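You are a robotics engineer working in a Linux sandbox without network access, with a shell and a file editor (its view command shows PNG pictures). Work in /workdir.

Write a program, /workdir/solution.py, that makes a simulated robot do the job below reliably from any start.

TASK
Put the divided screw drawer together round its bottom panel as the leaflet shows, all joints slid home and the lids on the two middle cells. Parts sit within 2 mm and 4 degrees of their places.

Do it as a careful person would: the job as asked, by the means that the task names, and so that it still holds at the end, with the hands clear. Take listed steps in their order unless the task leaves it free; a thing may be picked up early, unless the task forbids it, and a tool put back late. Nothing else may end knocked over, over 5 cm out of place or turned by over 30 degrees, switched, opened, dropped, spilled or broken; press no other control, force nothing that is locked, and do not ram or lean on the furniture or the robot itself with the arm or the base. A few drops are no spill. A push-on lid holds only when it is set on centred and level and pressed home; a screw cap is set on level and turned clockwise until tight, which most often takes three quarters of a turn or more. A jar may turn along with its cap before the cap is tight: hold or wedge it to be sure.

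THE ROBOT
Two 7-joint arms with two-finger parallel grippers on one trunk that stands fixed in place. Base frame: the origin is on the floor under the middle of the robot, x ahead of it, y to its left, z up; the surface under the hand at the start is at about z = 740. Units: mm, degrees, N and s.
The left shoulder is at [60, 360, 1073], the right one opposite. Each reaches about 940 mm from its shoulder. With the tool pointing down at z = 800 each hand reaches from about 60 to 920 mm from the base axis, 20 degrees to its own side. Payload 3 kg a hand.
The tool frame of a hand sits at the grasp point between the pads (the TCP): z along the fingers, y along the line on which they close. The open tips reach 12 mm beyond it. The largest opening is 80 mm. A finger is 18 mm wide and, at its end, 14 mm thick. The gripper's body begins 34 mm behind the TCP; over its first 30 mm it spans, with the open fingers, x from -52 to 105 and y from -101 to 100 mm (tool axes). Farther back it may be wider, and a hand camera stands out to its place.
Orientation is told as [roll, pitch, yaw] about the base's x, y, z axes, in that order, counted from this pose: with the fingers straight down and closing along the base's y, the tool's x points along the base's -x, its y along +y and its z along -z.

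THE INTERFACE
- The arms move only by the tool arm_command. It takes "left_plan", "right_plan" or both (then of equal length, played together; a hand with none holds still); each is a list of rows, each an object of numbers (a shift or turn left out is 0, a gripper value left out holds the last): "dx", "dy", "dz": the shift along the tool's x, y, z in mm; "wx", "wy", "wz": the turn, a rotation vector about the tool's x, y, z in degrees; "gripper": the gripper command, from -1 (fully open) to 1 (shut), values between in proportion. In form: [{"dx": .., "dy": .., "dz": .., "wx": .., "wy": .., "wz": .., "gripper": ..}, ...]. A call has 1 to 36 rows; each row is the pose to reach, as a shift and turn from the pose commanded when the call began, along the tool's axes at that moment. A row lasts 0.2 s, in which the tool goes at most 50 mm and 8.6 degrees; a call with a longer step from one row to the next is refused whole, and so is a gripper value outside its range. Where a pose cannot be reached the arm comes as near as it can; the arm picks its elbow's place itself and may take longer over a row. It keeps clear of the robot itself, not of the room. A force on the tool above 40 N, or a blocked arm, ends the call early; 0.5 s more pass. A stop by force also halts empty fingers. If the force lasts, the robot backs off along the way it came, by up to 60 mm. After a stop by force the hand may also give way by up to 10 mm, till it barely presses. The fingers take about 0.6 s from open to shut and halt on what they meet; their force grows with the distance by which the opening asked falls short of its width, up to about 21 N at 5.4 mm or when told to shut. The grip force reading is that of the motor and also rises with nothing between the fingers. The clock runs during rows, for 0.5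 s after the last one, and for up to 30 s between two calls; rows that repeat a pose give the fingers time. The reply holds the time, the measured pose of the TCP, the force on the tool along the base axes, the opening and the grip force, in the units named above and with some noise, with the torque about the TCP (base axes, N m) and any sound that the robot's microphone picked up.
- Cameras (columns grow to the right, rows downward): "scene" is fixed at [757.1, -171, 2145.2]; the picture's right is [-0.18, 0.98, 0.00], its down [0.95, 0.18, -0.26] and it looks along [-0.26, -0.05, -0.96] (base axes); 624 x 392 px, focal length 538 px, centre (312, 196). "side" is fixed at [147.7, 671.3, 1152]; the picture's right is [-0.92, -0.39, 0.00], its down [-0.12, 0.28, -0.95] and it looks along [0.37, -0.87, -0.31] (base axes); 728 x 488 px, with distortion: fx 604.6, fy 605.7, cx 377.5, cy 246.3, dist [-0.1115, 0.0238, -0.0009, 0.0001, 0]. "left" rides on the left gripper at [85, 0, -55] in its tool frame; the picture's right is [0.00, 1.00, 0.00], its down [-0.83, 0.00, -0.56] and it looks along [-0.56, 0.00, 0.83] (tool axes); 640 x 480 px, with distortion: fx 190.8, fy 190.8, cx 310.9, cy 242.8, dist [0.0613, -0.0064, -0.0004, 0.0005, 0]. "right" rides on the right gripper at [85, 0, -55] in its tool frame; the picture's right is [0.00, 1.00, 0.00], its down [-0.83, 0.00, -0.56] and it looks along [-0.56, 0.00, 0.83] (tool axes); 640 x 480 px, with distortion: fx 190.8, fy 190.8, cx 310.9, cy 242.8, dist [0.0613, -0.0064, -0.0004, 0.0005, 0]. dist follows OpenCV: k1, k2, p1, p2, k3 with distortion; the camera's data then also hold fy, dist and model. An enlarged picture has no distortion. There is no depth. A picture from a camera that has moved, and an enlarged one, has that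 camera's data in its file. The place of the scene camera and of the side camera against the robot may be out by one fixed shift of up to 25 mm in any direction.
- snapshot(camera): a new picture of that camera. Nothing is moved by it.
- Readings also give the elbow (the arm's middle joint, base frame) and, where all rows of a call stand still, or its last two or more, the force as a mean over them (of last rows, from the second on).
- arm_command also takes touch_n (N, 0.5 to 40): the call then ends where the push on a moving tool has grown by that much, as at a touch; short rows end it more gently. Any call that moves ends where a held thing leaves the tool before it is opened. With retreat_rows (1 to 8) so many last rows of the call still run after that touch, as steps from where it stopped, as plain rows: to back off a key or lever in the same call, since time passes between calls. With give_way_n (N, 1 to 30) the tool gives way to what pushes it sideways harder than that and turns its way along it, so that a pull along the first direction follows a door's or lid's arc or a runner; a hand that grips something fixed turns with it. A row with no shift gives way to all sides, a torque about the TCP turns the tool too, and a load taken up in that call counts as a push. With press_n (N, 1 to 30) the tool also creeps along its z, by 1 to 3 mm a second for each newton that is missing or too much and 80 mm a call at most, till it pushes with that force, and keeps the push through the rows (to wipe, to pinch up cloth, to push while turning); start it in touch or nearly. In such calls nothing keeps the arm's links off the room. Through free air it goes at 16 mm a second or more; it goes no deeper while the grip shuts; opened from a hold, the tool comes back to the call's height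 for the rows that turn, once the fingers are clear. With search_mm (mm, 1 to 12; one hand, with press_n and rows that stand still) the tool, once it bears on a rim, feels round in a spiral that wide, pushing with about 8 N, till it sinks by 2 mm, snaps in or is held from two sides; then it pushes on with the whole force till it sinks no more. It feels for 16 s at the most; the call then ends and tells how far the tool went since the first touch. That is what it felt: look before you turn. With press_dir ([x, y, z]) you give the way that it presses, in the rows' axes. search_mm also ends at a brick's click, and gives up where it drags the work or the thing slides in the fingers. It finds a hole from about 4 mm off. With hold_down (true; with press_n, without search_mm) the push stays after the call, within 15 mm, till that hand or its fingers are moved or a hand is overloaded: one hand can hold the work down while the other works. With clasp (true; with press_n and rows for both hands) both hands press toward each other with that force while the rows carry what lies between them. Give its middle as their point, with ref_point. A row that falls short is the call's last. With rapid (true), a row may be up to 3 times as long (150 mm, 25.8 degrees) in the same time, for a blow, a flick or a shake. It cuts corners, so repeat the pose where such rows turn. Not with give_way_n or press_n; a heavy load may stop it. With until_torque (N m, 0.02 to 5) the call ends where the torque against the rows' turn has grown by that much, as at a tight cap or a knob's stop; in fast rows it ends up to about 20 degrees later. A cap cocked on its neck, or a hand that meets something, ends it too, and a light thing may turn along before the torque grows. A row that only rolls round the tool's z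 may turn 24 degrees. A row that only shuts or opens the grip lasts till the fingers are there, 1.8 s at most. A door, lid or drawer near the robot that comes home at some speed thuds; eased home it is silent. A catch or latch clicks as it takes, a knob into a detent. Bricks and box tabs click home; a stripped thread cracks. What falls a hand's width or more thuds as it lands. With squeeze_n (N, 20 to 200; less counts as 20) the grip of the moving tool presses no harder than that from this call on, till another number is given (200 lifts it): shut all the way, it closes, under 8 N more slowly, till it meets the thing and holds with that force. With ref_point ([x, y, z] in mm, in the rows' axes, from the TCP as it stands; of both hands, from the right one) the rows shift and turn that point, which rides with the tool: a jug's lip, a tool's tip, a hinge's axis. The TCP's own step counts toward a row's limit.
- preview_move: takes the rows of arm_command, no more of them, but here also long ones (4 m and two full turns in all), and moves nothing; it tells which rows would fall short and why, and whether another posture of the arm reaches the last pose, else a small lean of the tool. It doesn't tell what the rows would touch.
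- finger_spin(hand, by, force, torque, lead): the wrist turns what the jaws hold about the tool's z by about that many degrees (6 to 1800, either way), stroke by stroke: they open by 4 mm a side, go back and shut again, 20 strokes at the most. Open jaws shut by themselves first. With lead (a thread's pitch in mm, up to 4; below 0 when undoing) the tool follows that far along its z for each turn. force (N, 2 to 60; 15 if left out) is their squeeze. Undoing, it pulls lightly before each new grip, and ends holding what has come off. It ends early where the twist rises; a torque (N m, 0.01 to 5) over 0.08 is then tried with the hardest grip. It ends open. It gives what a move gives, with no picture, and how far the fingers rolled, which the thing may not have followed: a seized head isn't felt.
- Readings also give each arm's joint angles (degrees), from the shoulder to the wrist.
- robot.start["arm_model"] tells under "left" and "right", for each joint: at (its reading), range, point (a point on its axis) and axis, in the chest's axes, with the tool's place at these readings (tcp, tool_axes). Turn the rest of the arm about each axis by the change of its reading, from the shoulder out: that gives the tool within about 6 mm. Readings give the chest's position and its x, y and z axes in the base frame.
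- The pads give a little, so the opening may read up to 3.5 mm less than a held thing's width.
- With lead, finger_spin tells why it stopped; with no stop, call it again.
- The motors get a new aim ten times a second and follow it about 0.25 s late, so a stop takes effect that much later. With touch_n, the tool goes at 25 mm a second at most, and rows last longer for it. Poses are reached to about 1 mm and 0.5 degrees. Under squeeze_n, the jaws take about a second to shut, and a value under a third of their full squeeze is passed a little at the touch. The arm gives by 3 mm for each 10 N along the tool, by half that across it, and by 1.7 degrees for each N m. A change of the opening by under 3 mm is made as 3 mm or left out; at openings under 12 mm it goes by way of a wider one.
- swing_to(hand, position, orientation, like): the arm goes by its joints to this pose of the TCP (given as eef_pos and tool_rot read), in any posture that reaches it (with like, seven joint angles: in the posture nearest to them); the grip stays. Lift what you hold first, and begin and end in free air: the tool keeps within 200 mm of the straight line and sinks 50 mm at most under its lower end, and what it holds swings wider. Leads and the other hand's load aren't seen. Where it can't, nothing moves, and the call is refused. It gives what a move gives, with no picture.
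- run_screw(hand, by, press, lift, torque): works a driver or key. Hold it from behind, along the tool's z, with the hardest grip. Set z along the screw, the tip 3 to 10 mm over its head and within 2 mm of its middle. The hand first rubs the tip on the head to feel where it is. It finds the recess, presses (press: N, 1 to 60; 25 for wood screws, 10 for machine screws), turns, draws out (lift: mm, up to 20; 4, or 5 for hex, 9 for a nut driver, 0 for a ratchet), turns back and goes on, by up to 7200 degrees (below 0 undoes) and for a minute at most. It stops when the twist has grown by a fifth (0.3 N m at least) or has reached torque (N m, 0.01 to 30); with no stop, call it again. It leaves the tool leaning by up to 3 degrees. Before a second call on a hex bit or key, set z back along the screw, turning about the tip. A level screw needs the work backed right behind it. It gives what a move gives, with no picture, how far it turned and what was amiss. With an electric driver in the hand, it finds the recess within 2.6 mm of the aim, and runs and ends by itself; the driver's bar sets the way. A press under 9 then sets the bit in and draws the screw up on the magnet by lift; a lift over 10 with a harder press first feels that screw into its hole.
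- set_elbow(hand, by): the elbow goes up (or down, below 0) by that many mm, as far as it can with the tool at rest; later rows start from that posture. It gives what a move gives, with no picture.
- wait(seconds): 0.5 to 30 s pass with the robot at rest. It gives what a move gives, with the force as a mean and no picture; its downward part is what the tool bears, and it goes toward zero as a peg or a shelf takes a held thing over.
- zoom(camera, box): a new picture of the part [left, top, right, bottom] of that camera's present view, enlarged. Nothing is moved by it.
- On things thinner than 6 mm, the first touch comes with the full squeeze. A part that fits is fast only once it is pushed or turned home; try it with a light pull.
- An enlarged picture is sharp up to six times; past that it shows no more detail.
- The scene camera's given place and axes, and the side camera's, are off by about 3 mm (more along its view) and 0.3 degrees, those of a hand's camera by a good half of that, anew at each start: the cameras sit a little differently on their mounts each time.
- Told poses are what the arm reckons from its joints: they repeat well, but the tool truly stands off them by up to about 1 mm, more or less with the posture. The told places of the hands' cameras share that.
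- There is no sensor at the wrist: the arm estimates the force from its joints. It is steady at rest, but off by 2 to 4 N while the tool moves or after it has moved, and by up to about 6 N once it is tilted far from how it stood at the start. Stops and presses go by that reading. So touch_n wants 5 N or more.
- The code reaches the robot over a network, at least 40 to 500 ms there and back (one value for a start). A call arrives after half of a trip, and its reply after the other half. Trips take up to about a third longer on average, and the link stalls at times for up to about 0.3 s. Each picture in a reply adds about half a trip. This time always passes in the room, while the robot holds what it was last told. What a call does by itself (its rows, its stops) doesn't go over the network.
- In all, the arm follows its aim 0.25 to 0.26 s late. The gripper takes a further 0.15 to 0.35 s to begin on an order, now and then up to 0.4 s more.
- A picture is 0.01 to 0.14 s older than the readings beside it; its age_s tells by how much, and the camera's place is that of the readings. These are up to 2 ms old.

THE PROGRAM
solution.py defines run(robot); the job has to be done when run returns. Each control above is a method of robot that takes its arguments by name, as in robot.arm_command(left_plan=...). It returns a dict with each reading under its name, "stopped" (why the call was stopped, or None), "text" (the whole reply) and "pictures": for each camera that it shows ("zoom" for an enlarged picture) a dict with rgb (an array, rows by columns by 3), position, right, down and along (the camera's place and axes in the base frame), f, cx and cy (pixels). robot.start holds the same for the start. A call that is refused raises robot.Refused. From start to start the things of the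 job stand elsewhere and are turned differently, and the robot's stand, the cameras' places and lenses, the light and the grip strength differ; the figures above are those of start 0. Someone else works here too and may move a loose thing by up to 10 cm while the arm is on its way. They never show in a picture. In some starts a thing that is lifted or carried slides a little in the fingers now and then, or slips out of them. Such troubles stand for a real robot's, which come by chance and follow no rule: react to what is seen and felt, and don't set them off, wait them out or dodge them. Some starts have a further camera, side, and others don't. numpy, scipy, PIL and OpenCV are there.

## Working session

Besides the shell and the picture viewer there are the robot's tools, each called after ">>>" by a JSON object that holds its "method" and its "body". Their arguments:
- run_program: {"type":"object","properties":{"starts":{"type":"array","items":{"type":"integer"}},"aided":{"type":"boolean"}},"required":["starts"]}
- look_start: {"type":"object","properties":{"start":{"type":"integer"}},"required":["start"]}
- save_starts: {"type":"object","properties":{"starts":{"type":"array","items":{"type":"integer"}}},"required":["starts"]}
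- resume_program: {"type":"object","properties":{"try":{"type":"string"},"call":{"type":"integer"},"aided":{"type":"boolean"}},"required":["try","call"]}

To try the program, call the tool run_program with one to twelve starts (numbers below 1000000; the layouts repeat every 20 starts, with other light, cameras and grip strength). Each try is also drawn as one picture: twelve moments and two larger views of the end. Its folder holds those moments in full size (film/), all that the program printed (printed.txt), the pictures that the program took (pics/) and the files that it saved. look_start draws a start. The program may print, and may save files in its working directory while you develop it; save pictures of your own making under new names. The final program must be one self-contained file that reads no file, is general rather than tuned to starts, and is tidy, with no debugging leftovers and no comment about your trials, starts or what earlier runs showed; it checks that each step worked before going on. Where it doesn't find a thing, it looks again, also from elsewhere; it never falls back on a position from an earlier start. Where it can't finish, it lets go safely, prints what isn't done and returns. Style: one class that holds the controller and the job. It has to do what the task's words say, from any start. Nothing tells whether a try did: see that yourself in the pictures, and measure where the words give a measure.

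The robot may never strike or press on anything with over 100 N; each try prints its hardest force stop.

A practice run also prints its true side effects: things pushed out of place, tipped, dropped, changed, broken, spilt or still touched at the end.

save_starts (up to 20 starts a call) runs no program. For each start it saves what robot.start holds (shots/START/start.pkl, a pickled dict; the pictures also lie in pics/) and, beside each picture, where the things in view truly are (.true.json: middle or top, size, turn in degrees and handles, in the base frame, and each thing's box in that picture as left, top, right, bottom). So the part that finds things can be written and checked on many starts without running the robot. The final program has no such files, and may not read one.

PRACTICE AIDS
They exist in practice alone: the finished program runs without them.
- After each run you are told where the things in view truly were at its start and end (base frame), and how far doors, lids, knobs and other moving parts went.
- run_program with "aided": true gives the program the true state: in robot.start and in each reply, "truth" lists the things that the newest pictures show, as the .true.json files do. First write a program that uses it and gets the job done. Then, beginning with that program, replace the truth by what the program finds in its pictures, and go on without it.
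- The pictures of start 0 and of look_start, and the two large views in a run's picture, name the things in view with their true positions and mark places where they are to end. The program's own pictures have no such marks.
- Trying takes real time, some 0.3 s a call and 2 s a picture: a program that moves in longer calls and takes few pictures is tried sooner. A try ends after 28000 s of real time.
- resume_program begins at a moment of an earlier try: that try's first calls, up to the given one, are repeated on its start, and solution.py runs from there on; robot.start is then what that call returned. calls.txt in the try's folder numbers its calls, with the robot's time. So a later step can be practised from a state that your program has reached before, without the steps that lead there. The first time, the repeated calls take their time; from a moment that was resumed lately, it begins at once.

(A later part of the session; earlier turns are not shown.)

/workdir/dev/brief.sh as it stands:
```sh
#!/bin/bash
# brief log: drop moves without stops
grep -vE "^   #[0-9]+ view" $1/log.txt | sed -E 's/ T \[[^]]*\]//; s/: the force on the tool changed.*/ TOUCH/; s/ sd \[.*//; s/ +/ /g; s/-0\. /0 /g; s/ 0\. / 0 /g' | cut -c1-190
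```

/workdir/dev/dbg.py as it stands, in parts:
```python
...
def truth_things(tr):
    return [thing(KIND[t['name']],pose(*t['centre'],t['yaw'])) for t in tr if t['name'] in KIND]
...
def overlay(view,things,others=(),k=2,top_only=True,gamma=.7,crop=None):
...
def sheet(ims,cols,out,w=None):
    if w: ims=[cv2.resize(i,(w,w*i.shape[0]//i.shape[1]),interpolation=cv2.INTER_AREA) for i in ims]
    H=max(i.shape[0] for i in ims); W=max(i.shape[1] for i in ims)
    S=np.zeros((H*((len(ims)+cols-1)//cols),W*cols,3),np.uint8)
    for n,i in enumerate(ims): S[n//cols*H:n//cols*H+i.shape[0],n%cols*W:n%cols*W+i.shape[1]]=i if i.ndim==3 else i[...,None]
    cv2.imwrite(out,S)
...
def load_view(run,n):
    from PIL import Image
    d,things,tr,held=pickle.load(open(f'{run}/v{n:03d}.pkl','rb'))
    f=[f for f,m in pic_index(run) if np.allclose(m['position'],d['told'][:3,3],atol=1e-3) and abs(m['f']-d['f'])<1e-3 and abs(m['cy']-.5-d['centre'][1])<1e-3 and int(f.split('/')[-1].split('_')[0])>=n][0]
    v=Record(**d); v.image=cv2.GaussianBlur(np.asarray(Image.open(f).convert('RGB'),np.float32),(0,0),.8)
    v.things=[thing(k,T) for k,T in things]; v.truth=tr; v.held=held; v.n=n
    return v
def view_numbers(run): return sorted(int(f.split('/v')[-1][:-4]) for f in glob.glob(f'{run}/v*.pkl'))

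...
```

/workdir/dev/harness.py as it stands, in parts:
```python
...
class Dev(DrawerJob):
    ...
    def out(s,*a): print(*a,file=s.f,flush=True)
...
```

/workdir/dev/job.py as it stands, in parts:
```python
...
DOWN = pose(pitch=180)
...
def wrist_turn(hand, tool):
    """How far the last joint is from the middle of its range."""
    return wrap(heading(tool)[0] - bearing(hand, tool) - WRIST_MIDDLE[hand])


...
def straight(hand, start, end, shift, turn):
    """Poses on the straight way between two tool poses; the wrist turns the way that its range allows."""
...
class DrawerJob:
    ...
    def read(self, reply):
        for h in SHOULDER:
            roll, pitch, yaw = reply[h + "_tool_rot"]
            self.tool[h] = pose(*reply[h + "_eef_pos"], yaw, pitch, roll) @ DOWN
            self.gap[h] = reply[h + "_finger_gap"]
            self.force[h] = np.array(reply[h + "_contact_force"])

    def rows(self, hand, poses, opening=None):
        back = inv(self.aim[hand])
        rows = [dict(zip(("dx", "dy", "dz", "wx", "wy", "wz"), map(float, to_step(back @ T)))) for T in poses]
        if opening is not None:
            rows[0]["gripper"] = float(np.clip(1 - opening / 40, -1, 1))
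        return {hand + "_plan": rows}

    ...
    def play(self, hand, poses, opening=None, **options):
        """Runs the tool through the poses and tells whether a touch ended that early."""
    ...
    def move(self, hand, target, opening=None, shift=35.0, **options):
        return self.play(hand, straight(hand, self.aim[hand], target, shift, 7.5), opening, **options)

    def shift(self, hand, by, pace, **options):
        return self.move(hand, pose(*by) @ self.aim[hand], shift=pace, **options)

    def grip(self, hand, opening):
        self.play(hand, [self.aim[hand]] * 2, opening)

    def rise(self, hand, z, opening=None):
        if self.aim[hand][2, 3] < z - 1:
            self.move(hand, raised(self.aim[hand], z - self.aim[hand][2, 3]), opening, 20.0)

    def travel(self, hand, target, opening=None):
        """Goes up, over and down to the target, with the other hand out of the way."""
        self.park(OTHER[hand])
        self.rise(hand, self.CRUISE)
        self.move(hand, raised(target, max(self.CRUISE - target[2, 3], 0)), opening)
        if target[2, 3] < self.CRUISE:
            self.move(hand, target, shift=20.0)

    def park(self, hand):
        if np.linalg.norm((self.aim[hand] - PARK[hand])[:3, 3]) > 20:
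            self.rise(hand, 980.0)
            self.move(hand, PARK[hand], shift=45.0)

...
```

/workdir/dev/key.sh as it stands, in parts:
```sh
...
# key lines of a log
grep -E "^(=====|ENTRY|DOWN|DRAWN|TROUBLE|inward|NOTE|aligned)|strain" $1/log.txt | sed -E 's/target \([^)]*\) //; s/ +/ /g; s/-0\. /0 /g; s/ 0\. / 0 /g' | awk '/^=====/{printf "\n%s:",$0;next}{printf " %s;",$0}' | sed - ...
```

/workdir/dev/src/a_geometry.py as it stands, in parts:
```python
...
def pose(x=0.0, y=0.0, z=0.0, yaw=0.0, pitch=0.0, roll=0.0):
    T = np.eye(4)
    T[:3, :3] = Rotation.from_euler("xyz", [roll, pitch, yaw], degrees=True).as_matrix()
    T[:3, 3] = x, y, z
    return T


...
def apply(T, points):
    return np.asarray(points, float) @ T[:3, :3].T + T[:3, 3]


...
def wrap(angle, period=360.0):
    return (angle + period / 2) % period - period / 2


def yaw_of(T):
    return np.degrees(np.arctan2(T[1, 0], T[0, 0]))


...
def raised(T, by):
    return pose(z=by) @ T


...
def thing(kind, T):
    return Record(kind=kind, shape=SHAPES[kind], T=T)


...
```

```bash
cd /workdir; cat > solution.py <<'E'
import sys; sys.path.insert(0,'/workdir/dev')
from harness import *
def run(robot):
    j=Dev(robot); h='right'
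    j.park('left'); j.travel(h,pose(500,-150,915)@DOWN,0)
    def pan():
        j.robot.snapshot(camera=h); return [t for t in truth_things(j.truth) if t.kind=='panel'][0].T
    P=pan(); home=P[:2,3].copy()
    for gap,lean,way,depth in [(g,l,w,d) for d in (4,) for g,l in ((0,0),(0,20),(70,20),(70,0)) for w in ((1,0),(-1,0),(0,1),(0,-1))]+[(0,20,w,None) for w in ((1,0),(-1,0),(0,1),(0,-1))]+[(0,20,(0,1),4)]*3:
        T=pose(*P[:2,3],780,0,lean)@DOWN
        j.move(h,raised(T,30),gap); j.grip(h,gap); j.move(h,T); j.shift(h,(0,0,-30),2.5,touch_n=6); z=j.tool[h][2,3]
        try:
            if depth:
                j.shift(h,(0,0,-depth),1); F0=j.force[h]; j.shift(h,(25*way[0],25*way[1],0),3)
            else:
                F0=0; j.play(h,[j.aim[h]]*4+straight(h,j.aim[h],pose(25*way[0],25*way[1])@j.aim[h],3,1),press_n=14,press_dir=list(map(float,j.aim[h][:3,:3].T@[0,0,-1])))
            e=''
        except Trouble as x: e=str(x)[:16]
        F=j.force[h]; j.shift(h,(0,0,70),10); Q=pan()
        j.out('NOTE',gap,lean,way,depth,'z%.1f'%z,F0,F,'moved',Q[:2,3]-P[:2,3],'%.0f'%wrap(yaw_of(Q)-yaw_of(P)),e); P=Q
    j.rise(h,915)
    j.move(h,pose(700,0,915,40)@DOWN)
    r=j.robot.arm_command(**j.rows(h,straight(h,j.aim[h],pose(780,160,915,40)@DOWN,30,5))); j.out('NOTE',r['text'][:300]); j.aim[h]=pose(780,160,915,40)@DOWN
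    r=j.robot.arm_command(**j.rows(h,straight(h,j.aim[h],pose(700,0,915,40)@DOWN,30,5)))
E
cd dev; python - <<'E'
from dbg import *
run='../runs/013_start18'
N=view_numbers(run); print(N[-16:])
V=[load_view(run,n) for n in (N[-12:-8])]
ims=[]
for v in V:
    h,k,g=v.held; t=thing(k,v.tool@g); 
    ims.append(overlay(v,[t],[u for u in v.things if np.abs(u.T-t.T).max()>8 or u.kind!=k],k=1,top_only=False))
sheet(ims,2,'../pics/a.png')
E
./brief.sh ../runs/013_start18 | sed -n '/short divider 3/,/long divider 1/p' | grep -E "#|in hand|ENTRY|DOWN" | tail -12
```

```text
[275, 276, 278, 279, 285, 286, 288, 289, 292, 293, 296, 297, 300, 301, 304, 305]
 #252 arm_c r t385 [510.1, -188.2, 855.6] [-0.1, 0.1, -24.2] F [-0.4, -0.6, 1.2] g 5.6 
 #253 arm_c r t386 [510.3, -188.2, 855.6] [0.0, 0.4, -24.1] F [-1.2, -1.7, 1.1] g 5.6 
 #254 arm_c r t388 [510.4, -188.0, 848.8] [0.0, 0.4, -24.1] F [-1.3, -2.2, 3.0] g 5.6 {'touch_n': 14} 
in hand [-0.34 -1.32 1.13 0 -0.42 -0.04]
ENTRY short divider 3 [ 0.21 0.38 -4.29 0.21 0.15 -4.36]
 #257 arm_c r t394 [511.0, -187.9, 786.7] [0.0, 0.3, -24.1] F [-1.9, -4.4, 8.0] g 5.6 {'touch_n': 10} 
in hand [-1.2 -1.14 1.53 0 -0.52 -0.07]
DOWN short divider 3 [-1.29 -0.18 -0.49 -1.3 -0.32 -1.11]
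 #260 arm_c r t397 [511.0, -188.0, 786.8] [0.0, 0.3, -24.1] F [-1.2, -2.4, 0.8] g 16.4 
 #261 arm_c r t398 [510.3, -187.9, 822.6] [0.0, 0.3, -24.1] F [-1.7, -1.7, 1.1] g 16.4 
 #262 arm_c r t400 [510.3, -187.9, 914.9] [-0.1, 0.3, -24.1] F [-2.4, -0.6, -0.8] g 16.4 
 #263 arm_c r t402 [554.0, -149.8, 959.8] [0.0, 0.3, -24.1] F [-0.7, -3.4, 0.5] g 80.0 
```

>>> {"method": "run_program", "body": {"starts": [5], "aided": true}}

```text
start 5: the program ran to its end; ended at 278 s after 187 calls; force stops 6, the hardest at 40 N; side effects: none; picture: runs/014_start5/film.png
truly, at the start (base frame, mm): drawer bottom panel middle [539.0, -165.0, 743.0], turned -157.0 degrees; walnut drawer front middle [635.0, -526.0, 784.0], turned -93.0 degrees; drawer back middle [693.0, -529.0, 784.0], turned 87.0 degrees; dovetailed drawer side middle [541.0, 121.0, 784.0], turned 98.0 degrees; long divider middle [519.0, -519.0, 771.0], turned -93.0 degrees; walnut cell lid middle [359.0, -99.0, 752.0], turned 13.0 degrees; dovetailed drawer side middle [598.0, 129.0, 784.0], turned 98.0 degrees; long divider middle [577.0, -522.0, 771.0], turned -93.0 degrees; walnut cell lid middle [356.0, -355.0, 752.0], turned 93.0 degrees; short divider middle [369.0, 96.0, 771.0], turned -82.0 degrees; short divider middle [426.0, 104.0, 771.0], turned -82.0 degrees; short divider middle [483.0, 113.0, 771.0], turned -82.0 degrees; five-slot stand middle [483.0, 113.0, 752.0], turned -82.0 degrees; screw drawer leaflet middle [836.0, -121.0, 873.0], turned -87.0 degrees; four-slot stand middle [606.0, -524.0, 752.0], turned -93.0 degrees
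truly, at the end (base frame, mm): drawer bottom panel middle [530.0, -154.0, 743.0], turned -155.0 degrees; walnut drawer front middle [635.0, -526.0, 784.0], turned -93.0 degrees; drawer back middle [693.0, -529.0, 784.0], turned 87.0 degrees; dovetailed drawer side middle [541.0, 121.0, 784.0], turned 98.0 degrees; long divider middle [519.0, -519.0, 771.0], turned -93.0 degrees; walnut cell lid middle [359.0, -99.0, 752.0], turned 13.0 degrees; dovetailed drawer side middle [598.0, 129.0, 784.0], turned 98.0 degrees; long divider middle [577.0, -522.0, 771.0], turned -93.0 degrees; walnut cell lid middle [356.0, -355.0, 752.0], turned 93.0 degrees; short divider middle [369.0, 96.0, 771.0], turned -82.0 degrees; short divider middle [426.0, 104.0, 771.0], turned -82.0 degrees; short divider middle [483.0, 113.0, 771.0], turned -82.0 degrees; screw drawer leaflet middle [836.0, -121.0, 873.0], turned -87.0 degrees; hold-down arm middle [392.0, 649.0, 768.0], turned -90.0 degrees; hold-down arm middle [464.0, 649.0, 768.0], turned -90.0 degrees; five-slot stand middle [483.0, 113.0, 752.0], turned -82.0 degrees
```

View /workdir/pics/a.png

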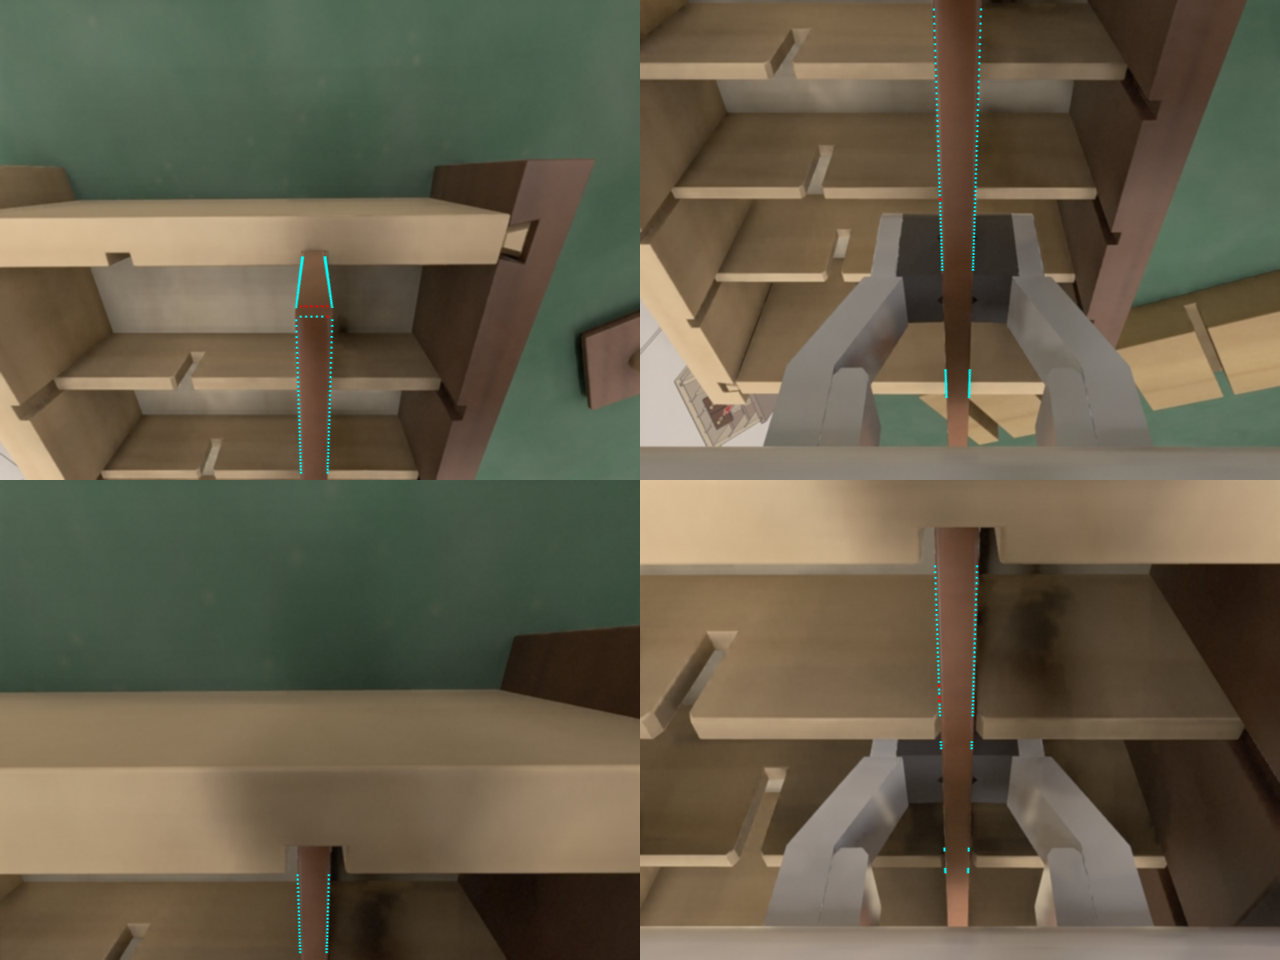

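```bash
cd /workdir; grep NOTE runs/014_start5/log.txt | cut -c1-330; dev/brief.sh runs/014_start5 | tail -3
```

```text
NOTE 0 0 (1, 0) 4 z758.1 [-3.3 -1.9  9.8] [-1.   0.4  4.2] moved [1. 0.] 0 stopped in row 3
NOTE 0 0 (-1, 0) 4 z758.0 [-3.5  0.3 11.2] [4.6 0.  7. ] moved [-18.   1.] 0 
NOTE 0 0 (0, 1) 4 z758.1 [-4.2 -1.9 10.5] [-1.3 -0.2  3.8] moved [1. 2.] 0 stopped in row 5
NOTE 0 0 (0, -1) 4 z758.2 [-4.2 -0.6 11.1] [-0.8 -0.2  0.7] moved [  2. -12.] 0 stopped in row 9
NOTE 0 20 (1, 0) 4 z760.5 [-4.5 -0.7 13.7] [-5.7  1.  12.8] moved [5. 0.] 0 
NOTE 0 20 (-1, 0) 4 z760.4 [-6.1 -0.2 12. ] [1.3 1.8 8.5] moved [-5.  1.] 0 
NOTE 0 20 (0, 1) 4 z760.5 [-6.5  1.  11.3] [ 0.9 -4.  11.4] moved [0. 4.] 0 
NOTE 0 20 (0, -1) 4 z760.4 [-4.2 -0.6 12. ] [-1.7  0.   0.1] moved [ 0. -5.] 0 stopped in row 8
NOTE 70 20 (1, 0) 4 z760.5 [-5.3 -1.5 11.4] [-6.4  1.  13.5] moved [5. 0.] 0 
NOTE 70 20 (-1, 0) 4 z760.4 [-4.3  0.  11.2] [ 2.7  0.2 10.2] moved [-4.  0.] 0 
NOTE 70 20 (0, 1) 4 z760.5 [-3.8  0.6 11.4] [-1.  -3.3 12. ] moved [0. 2.] 0 
NOTE 70 20 (0, -1) 4 z760.6 [-4.4 -0.1 12.2] [-0.2  6.5  9.6] moved [ 0. -5.] 0 
NOTE 70 0 (1, 0) 4 z758.0 [-3.5 -0.7 10. ] [-0.8 -0.1  2.5] moved [1. 0.] 0 stopped in row 3
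NOTE 70 0 (-1, 0) 4 z758.3 [-3.1 -1.8 10.4] [ 5.8 -0.6  9.2] moved [-9.  0.] 0 
NOTE 70 0 (0, 1) 4 z758.1 [-2.4 -0.2 10.6] [ 0.6  0.4 10.5] moved [1. 1.] 0 
NOTE 70 0 (0, -1) 4 z758.1 [-5.5 -1.1 10.3] [0.4 0.6 1.1] moved [0. 0.] 0 stopped in row 4
NOTE 0 20 (1, 0) None z760.5 0 [-5.2  1.8 14.7] moved [10. -1.] 0 
NOTE 0 20 (-1, 0) None z760.4 0 [ 3.9  1.4 14.2] moved [-4.  0.] 0 
NOTE 0 20 (0, 1) None z760.5 0 [ 0.4 -8.4 13. ] moved [ 1. 17.] 1 
NOTE 0 20 (0, -1) None z760.5 0 [-1.2  7.3 15.7] moved [  2. -22.] 1 
NOTE 0 20 (0, 1) 4 z760.4 [-3.7  0.3 13.2] [ 0.1 -4.3 11.5] moved [1. 7.] 0 
NOTE 0 20 (0, 1) 4 z760.4 [-4.1 -0.2 11.3] [-0.1 -4.6 11. ] moved [ 1. 10.] 0 
NOTE 0 20 (0, 1) 4 z760.5 [-4.4  0.6 12.9] [-0.7 -5.7 12.7] moved [ 0. 11.] 0 
NOTE clock: 275.9
left_joint angles: [-7.5, -28.3, -21.6, 146.9, -11.6, 60.2, -20.9]
left_elbow: [-24.9, 379.2, 1387.9
 #187 arm_c r t278 [656.6, -84.8, 913.6] [0.1, 0.0, 39.7] F [-0.2, 0.7, 1.3] g 0.0 
```

```bash
cd /workdir; cat > solution.py <<'E'
import sys; sys.path.insert(0,'/workdir/dev')
from harness import *
def run(robot):
    j=Dev(robot); h='right'
    j.park('left'); j.travel(h,pose(500,-150,915)@DOWN,0)
    def pan():
        j.robot.snapshot(camera=h); return [t for t in truth_things(j.truth) if t.kind=='panel'][0].T
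    P=pan(); home=P[:2,3].copy()
    W=((1,0),(-1,0),(0,1),(0,-1))
    for lean,roll,F,pace,way in [(l,r,F,p,w) for l,r,F,p in ((0,0,8,1),(0,0,18,1),(6,0,18,2),(20,0,24,2),(0,6,18,2)) for w in W]:
        T=pose(*P[:2,3],772,0,lean,roll)@DOWN
        j.move(h,T); j.shift(h,(0,0,-20),2.5,touch_n=6); z=j.tool[h][2,3]
        try:
            j.play(h,[j.aim[h]]*5+straight(h,j.aim[h],pose(24*way[0],24*way[1])@j.aim[h],pace,1),press_n=F,press_dir=list(map(float,j.aim[h][:3,:3].T@[0,0,-1])))
            e=''
        except Trouble as x: e=str(x)[:17]
        f=j.force[h]; j.shift(h,(0,0,50),10); Q=pan()
        j.out('NOTE',lean,roll,F,pace,way,'z%.1f'%z,f,'moved',Q[:2,3]-P[:2,3],'%.0f'%wrap(yaw_of(Q)-yaw_of(P)),e); P=Q
    # corner pinch
    for way,depth in zip(W,(14,14,22,22)):
        c=min(product((-1,1),(-1,1)),key=lambda c:apply(P,(107.5*c[0],81*c[1],0))@(1,.3,0))
        T=P@pose(107.5*c[0],81*c[1],10.5,np.degrees(np.arctan2(-c[1],-c[0])))@pose(depth)@DOWN
        j.travel(h,raised(T,20),70); j.move(h,T,shift=4)
        j.play(h,[j.aim[h]]*8,0,squeeze_n=20); g=j.gap[h]
        try: j.shift(h,(24*way[0],24*way[1],0),3); e=''
        except Trouble as x: e=str(x)[:17]
        g2=j.gap[h]; j.grip(h,70); j.shift(h,(0,0,90),10); Q=pan()
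        j.out('NOTE pinch',way,depth,g,g2,'moved',Q[:2,3]-P[:2,3],'%.0f'%wrap(yaw_of(Q)-yaw_of(P)),e); P=Q
    # edge push
    for skew in (0,25):
        k=min(range(4),key=lambda k:apply(P@pose(yaw=90*k),(-1,0,0))[1]-P[1,3]); E=P@pose(yaw=90*k); d=(107.5,81)[k%2]
        T=E@pose(-d-15,-d*np.tan(np.radians(skew))*.7,10.5,0)@DOWN
        if abs(wrist_turn(h,T))>150: T=T@pose(yaw=180)
        j.travel(h,raised(T,20),80); j.move(h,T,shift=4)
        way=E[:3,:3]@(np.cos(np.radians(skew)),np.sin(np.radians(skew)),0)
        j.shift(h,50*way,4); f=j.force[h]; j.shift(h,-6*way,3); j.shift(h,(0,0,90),10); Q=pan()
        j.out('NOTE push',50*way,f,'moved',Q[:2,3]-P[:2,3],'%.0f'%wrap(yaw_of(Q)-yaw_of(P))); P=Q
    j.out('NOTE total',P[:2,3]-home)
    j.rise(h,950)
E
```

```text
(no output)
```

>>> {"method": "run_program", "body": {"starts": [15], "aided": true}}

```text
start 15: the program crashed; ended at 167 s after 77 calls; force stops 10, the hardest at 41 N; side effects: dr bottom is still touched; picture: runs/015_start15/film.png
truly, at the start (base frame, mm): drawer bottom panel middle [544.0, -266.0, 743.0], turned -92.0 degrees; walnut drawer front middle [616.0, -590.0, 784.0], turned -119.0 degrees; drawer back middle [667.0, -618.0, 784.0], turned 61.0 degrees; dovetailed drawer side middle [563.0, 47.0, 784.0], turned 72.0 degrees; long divider middle [514.0, -534.0, 771.0], turned -119.0 degrees; walnut cell lid middle [350.0, -157.0, 752.0], turned 125.0 degrees; dovetailed drawer side middle [618.0, 29.0, 784.0], turned 72.0 degrees; long divider middle [565.0, -562.0, 771.0], turned -119.0 degrees; walnut cell lid middle [398.0, -533.0, 752.0], turned -13.0 degrees; short divider middle [398.0, 102.0, 771.0], turned -108.0 degrees; short divider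 middle [453.0, 84.0, 771.0], turned -108.0 degrees; short divider middle [508.0, 65.0, 771.0], turned -108.0 degrees; five-slot stand middle [508.0, 65.0, 752.0], turned -108.0 degrees; screw drawer leaflet middle [839.0, -126.0, 873.0], turned -87.0 degrees; four-slot stand middle [590.0, -576.0, 752.0], turned -119.0 degrees
truly, at the end (base frame, mm): drawer bottom panel middle [517.0, -241.0, 743.0], turned -91.0 degrees; walnut drawer front middle [616.0, -590.0, 784.0], turned -119.0 degrees; drawer back middle [667.0, -618.0, 784.0], turned 61.0 degrees; dovetailed drawer side middle [563.0, 47.0, 784.0], turned 72.0 degrees; long divider middle [514.0, -534.0, 771.0], turned -119.0 degrees; walnut cell lid middle [350.0, -157.0, 752.0], turned 125.0 degrees; dovetailed drawer side middle [618.0, 29.0, 784.0], turned 72.0 degrees; long divider middle [565.0, -562.0, 771.0], turned -119.0 degrees; walnut cell lid middle [398.0, -533.0, 752.0], turned -13.0 degrees; short divider middle [398.0, 102.0, 771.0], turned -108.0 degrees; short divider middle [453.0, 84.0, 771.0], turned -108.0 degrees; short divider middle [508.0, 65.0, 771.0], turned -108.0 degrees; hold-down arm middle [392.0, 599.0, 768.0], turned -90.0 degrees; hold-down arm middle [464.0, 599.0, 768.0], turned -90.0 degrees; five-slot stand middle [508.0, 65.0, 752.0], turned -108.0 degrees; clamp board middle [500.0, 605.0, 747.0], turned -90.0 degrees
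Traceback (most recent call last):
  File "solution.py", line 17, in run
    f=j.force[h]; j.shift(h,(0,0,50),10); Q=pan()
                  ~~~~~~~^^^^^^^^^^^^^^^
  File "/workdir/dev/job.py", line 648, in shift
    return self.move(hand, pose(*by) @ self.aim[hand], shift=pace, **options)
           ~~~~~~~~~^^^^^^^^^^^^^^^^^^^^^^^^^^^^^^^^^^^^^^^^^^^^^^^^^^^^^^^^^
  File "/workdir/dev/job.py", line 645, in move
    return self.play(hand, straight(hand, self.aim[hand], target, shift, 7.5), opening, **options)
           ~~~~~~~~~^^^^^^^^^^^^^^^^^^^^^^^^^^^^^^^^^^^^^^^^^^^^^^^^^^^^^^^^^^^^^^^^^^^^^^^^^^^^^^
  File "/workdir/dev/job.py", line 639, in play
    raise Trouble(stop)
job.Trouble: stopped in row 2 (right hand): the force on the tool passed its limit at 40 N (the readings are from after the stop); the commanded pose is now the measured one
```

```bash
cd /workdir; grep NOTE runs/015_start15/log.txt | cut -c1-130
```

```text
NOTE 0 0 8 1 (1, 0) z758.4 [ 0.4 -0.1  1.1] moved [0. 0.] 0 stopped in row 9 
NOTE 0 0 8 1 (-1, 0) z758.4 [7.  0.7 7.9] moved [-22.   0.] 0 
NOTE 0 0 8 1 (0, 1) z758.5 [-1.8 -0.7  1.8] moved [1. 7.] 0 stopped in row 24
NOTE 0 0 8 1 (0, -1) z758.5 [-0.6  0.7 -0.6] moved [  1. -12.] 0 stopped in row 26
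NOTE 0 0 18 1 (1, 0) z758.3 [-0.8 -1.   0. ] moved [1. 0.] 0 stopped in row 10
NOTE 0 0 18 1 (-1, 0) z758.5 [ 2.  -0.3 20.2] moved [-22.   0.] 0 
NOTE 0 0 18 1 (0, 1) z758.4 [ 0.7 -1.5 16.2] moved [ 3. 21.] 0 
NOTE 0 0 18 1 (0, -1) z758.5 [ 0.7 -1.4 -0.1] moved [ 2. -9.] 0 stopped in row 23
NOTE 6 0 18 2 (1, 0) z759.2 [ 0.5 -0.9  1.5] moved [1. 0.] 0 stopped in row 9 
NOTE 6 0 18 2 (-1, 0) z759.3 [ 9.3 -0.7 17.5] moved [-20.   0.] 0 
NOTE 6 0 18 2 (0, 1) z759.3 [-1.5 -0.6  3.3] moved [0. 0.] 0 stopped in row 9 
NOTE 6 0 18 2 (0, -1) z758.9 [0.5 0.7 0.8] moved [ 0. -1.] 0 stopped in row 10
NOTE 20 0 24 2 (1, 0) z761.0 [-3.6 -0.7 18. ] moved [26.  0.] 0 
NOTE 20 0 24 2 (-1, 0) z760.9 [0.3 0.5 0.6] moved [-1.  0.] 0 stopped in row 13
```

```bash
cd /workdir; python - <<'E'
s=open('solution.py').read()
a=s.index('    for lean,roll'); b=s.index('    # corner')
s=s[:a]+s[b:]
s=s.replace("zip(W,(14,14,22,22))","zip(W+W,(14,14,14,14,24,24,24,24))")
open('solution.py','w').write(s)
E
```

```text
(no output)
```

>>> {"method": "run_program", "body": {"starts": [15], "aided": true}}

```text
start 15: the program crashed; ended at 120 s after 52 calls; force stops 0; side effects: dr bottom is still touched; picture: runs/016_start15/film.png
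truly, at the start (base frame, mm): drawer bottom panel middle [544.0, -266.0, 743.0], turned -92.0 degrees; walnut drawer front middle [616.0, -590.0, 784.0], turned -119.0 degrees; drawer back middle [667.0, -618.0, 784.0], turned 61.0 degrees; dovetailed drawer side middle [563.0, 47.0, 784.0], turned 72.0 degrees; long divider middle [514.0, -534.0, 771.0], turned -119.0 degrees; walnut cell lid middle [350.0, -157.0, 752.0], turned 125.0 degrees; dovetailed drawer side middle [618.0, 29.0, 784.0], turned 72.0 degrees; long divider middle [565.0, -562.0, 771.0], turned -119.0 degrees; walnut cell lid middle [398.0, -533.0, 752.0], turned -13.0 degrees; short divider middle [398.0, 102.0, 771.0], turned -108.0 degrees; short divider middle [453.0, 84.0, 771.0], turned -108.0 degrees; short divider middle [508.0, 65.0, 771.0], turned -108.0 degrees; five-slot stand middle [508.0, 65.0, 752.0], turned -108.0 degrees; screw drawer leaflet middle [839.0, -126.0, 873.0], turned -87.0 degrees; four-slot stand middle [590.0, -576.0, 752.0], turned -119.0 degrees
truly, at the end (base frame, mm): drawer bottom panel middle [678.0, -105.0, 743.0], turned -84.0 degrees; walnut drawer front middle [616.0, -590.0, 784.0], turned -119.0 degrees; drawer back middle [667.0, -618.0, 784.0], turned 61.0 degrees; dovetailed drawer side middle [566.0, 63.0, 784.0], turned 78.0 degrees; long divider middle [514.0, -534.0, 771.0], turned -119.0 degrees; walnut cell lid middle [350.0, -157.0, 752.0], turned 125.0 degrees; dovetailed drawer side middle [622.0, 51.0, 784.0], turned 78.0 degrees; long divider middle [565.0, -562.0, 771.0], turned -119.0 degrees; walnut cell lid middle [398.0, -533.0, 752.0], turned -13.0 degrees; short divider middle [395.0, 100.0, 771.0], turned -102.0 degrees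; short divider middle [452.0, 88.0, 771.0], turned -102.0 degrees; short divider middle [509.0, 75.0, 771.0], turned -102.0 degrees; screw drawer leaflet middle [858.0, -119.0, 873.0], turned -84.0 degrees; hold-down arm middle [392.0, 599.0, 768.0], turned -90.0 degrees; hold-down arm middle [464.0, 599.0, 768.0], turned -90.0 degrees; five-slot stand middle [509.0, 76.0, 752.0], turned -102.0 degrees
Traceback (most recent call last):
  File "solution.py", line 15, in run
    j.play(h,[j.aim[h]]*8,0,squeeze_n=20); g=j.gap[h]
    ~~~~~~^^^^^^^^^^^^^^^^^^^^^^^^^^^^^^^
  File "/workdir/dev/job.py", line 639, in play
    raise Trouble(stop)
job.Trouble: stopped in row 1 (right hand): the held thing left the tool; the commanded pose is now the measured one
```

```bash
cd /workdir; grep NOTE runs/016_start15/log.txt | cut -c1-130
```

```text
NOTE pinch (1, 0) 14 0.0 0.0 moved [28. 27.] 4 
NOTE pinch (-1, 0) 14 0.0 0.0 moved [15. 20.] 1 
NOTE pinch (0, 1) 14 0.0 0.0 moved [22. 36.] 1 
NOTE pinch (0, -1) 14 0.0 0.0 moved [15. 19.] 0 
NOTE pinch (1, 0) 24 0.0 0.0 moved [30. 36.] 4 
```

```bash
cd /workdir; for s in 5 7 18; do echo $s; grep -E "^(=====|     ?[a-z])" runs/013_start$s/log.txt | sed -E 's/ +p-?0.00 r-?0.00//; s/ -?[0-9.]+ \| y/ y/; s/  +/ /g' | awk '/^=====/{printf "\n>";next}{printf "%s",$0}' | sed -E 's/ panel \([^)]*\)//; s/short divider /s/g; s/ side//g' | head -7; done; grep -E "in hand" runs/013_start5/log.txt | cut -c9- | sed -E 's/ +/ /g' | paste - - - - | head -8
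```

```text
5

> front (0.19 0.00 y-0.05)
> front (-0.05 0.35 y-0.18) left (-0.61 0.63 y-0.11)
> front (0.13 0.05 y-0.19) left (-0.37 0.54 y-0.03) right (-0.56 -0.48 y0.11)
> front (-0.06 0.27 y0.01) left (-0.29 0.13 y0.08) right (-0.21 -0.16 y0.19) back (-0.20 0.14 y-0.29)
> front (-0.04 0.41 y-0.03) left (-0.36 0.17 y-0.02) right (-0.08 -0.03 y0.26) back (-0.11 0.17 y-0.21) s1 (0.58 -0.18 y-0.17)
> front (-0.03 0.35 y-0.04) left (-0.39 0.09 y-0.02) right (-0.06 -0.08 y0.27) back (-0.13 0.12 y-0.22) s1 (0.56 -0.14 y-0.17) s2 (0.07 0.20 y0.05)
7

> front (-0.25 -0.05 y0.01)
> front (-0.78 -0.25 y0.04) left (0.46 -0.17 y0.01)
> front (-0.31 -0.21 y0.10) left (0.56 -0.42 y0.17) right (-0.88 0.74 y0.00)
> front (0.22 0.26 y0.00) left (-0.14 0.05 y0.04) right (-0.38 0.25 y0.03) back (-0.09 0.05 y-0.07)
> front (-0.02 0.49 y0.03) left (-0.37 0.47 y-0.08) right (-0.14 -0.00 y0.18) back (0.22 0.22 y-0.13) s1 (-0.06 0.21 y0.05)
> front (-0.11 0.45 y0.03) left (-0.41 0.59 y-0.12) right (0.02 -0.00 y0.22) back (0.24 0.24 y-0.13) s1 (-0.02 0.05 y0.07) s2 (-0.33 0.35 y0.07)
18

> front (-0.14 0.30 y-0.04)
> front (0.01 0.51 y-0.05) left (-1.10 0.26 y0.09)
> front (0.20 0.57 y-0.01) left (-1.03 0.42 y0.11) right (0.15 -0.62 y-0.02)
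> front (-0.29 -0.23 y0.08) left (-0.10 0.06 y0.04) right (-0.51 -0.25 y0.05) back (-0.35 -0.65 y-0.17)
> front (-0.17 -0.15 y0.07) left (-0.20 -0.03 y-0.05) right (-0.43 -0.22 y0.13) back (-0.31 -0.73 y-0.15) s1 (0.98 -0.23 y-0.15)
> front (-0.21 -0.18 y0.07) left (-0.18 0.01 y-0.04) right (-0.39 -0.23 y0.13) back (-0.28 -0.72 y-0.15) s1 (0.94 -0.29 y-0.14) s2 (0.69 0.06 y-0.19)
[ 1.62 0.81 0.34 0. 0.34 -0.22]	[ 1.54 0.94 -0.41 0. -0.1 -0.07]	[ 1.67 0.89 -0.11 0. -0.27 -0.06]	[-0.3 -0.6 0.36 -0. 1.12 -0.07]
[-0.52 -0.67 0.43 -0. 1.11 -0.08]	[-0.27 -0.32 0.38 0. 1.2 -0.15]	[-0.76 -0.63 0.17 0. 1.14 -0.1 ]	[ 0.84 -0.86 0.58 0. 0.55 0.02]
[ 1.01 -0.72 0.75 0. 0.61 -0.02]	[ 0.73 -1.17 0.53 0. 0.66 -0.13]	[ 0.27 -0.93 0.16 0. 0.08 -0.1 ]	[ 1.39 0.77 0.35 -0. -0.08 -0.09]
[ 0.9 0.78 -0.6 -0. -0.14 -0.14]	[ 0.94 0.94 -0.3 0. -0.39 -0.05]	[ 0.81 0.48 -0.08 0. -0.38 0.05]	[ 0.13 -0.82 0.83 -0. 0.04 -0.04]
[-0.07 -0.24 0.02 0. -0.14 -0.23]	[ 0.23 -0.31 -0.06 0. 0.04 -0.08]	[-0.69 -0.61 0.66 0. -0.22 -0.09]	[ 0.18 -0.62 0.07 0. 0.13 -0.01]
[ 0.02 -1.04 0.19 -0. 0.13 0.11]	[ 0.24 -0.3 -0.1 0. 0.18 -0.05]	[-1.12 -0.54 1.09 0. -0.21 -0.04]	[-1. 1.66 -1.33 0. -0.64 0.03]
[-0.94 2.26 -0.88 -0. -0.74 -0.12]	[-1.12 1.74 -1.35 -0. -0.68 -0.15]	[-1.79 1.54 -0.76 -0. -1.73 -0.18]	[-2.13 1.76 -0.64 0. -1.98 -0.1 ]
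[-2.16 1.67 -0.71 0. -2.04 -0.07]	[-1.87 1.73 -0.67 0. -2.02 -0.05]	[-1.99 1.65 -0.85 0. -1.94 -0.08]	
```

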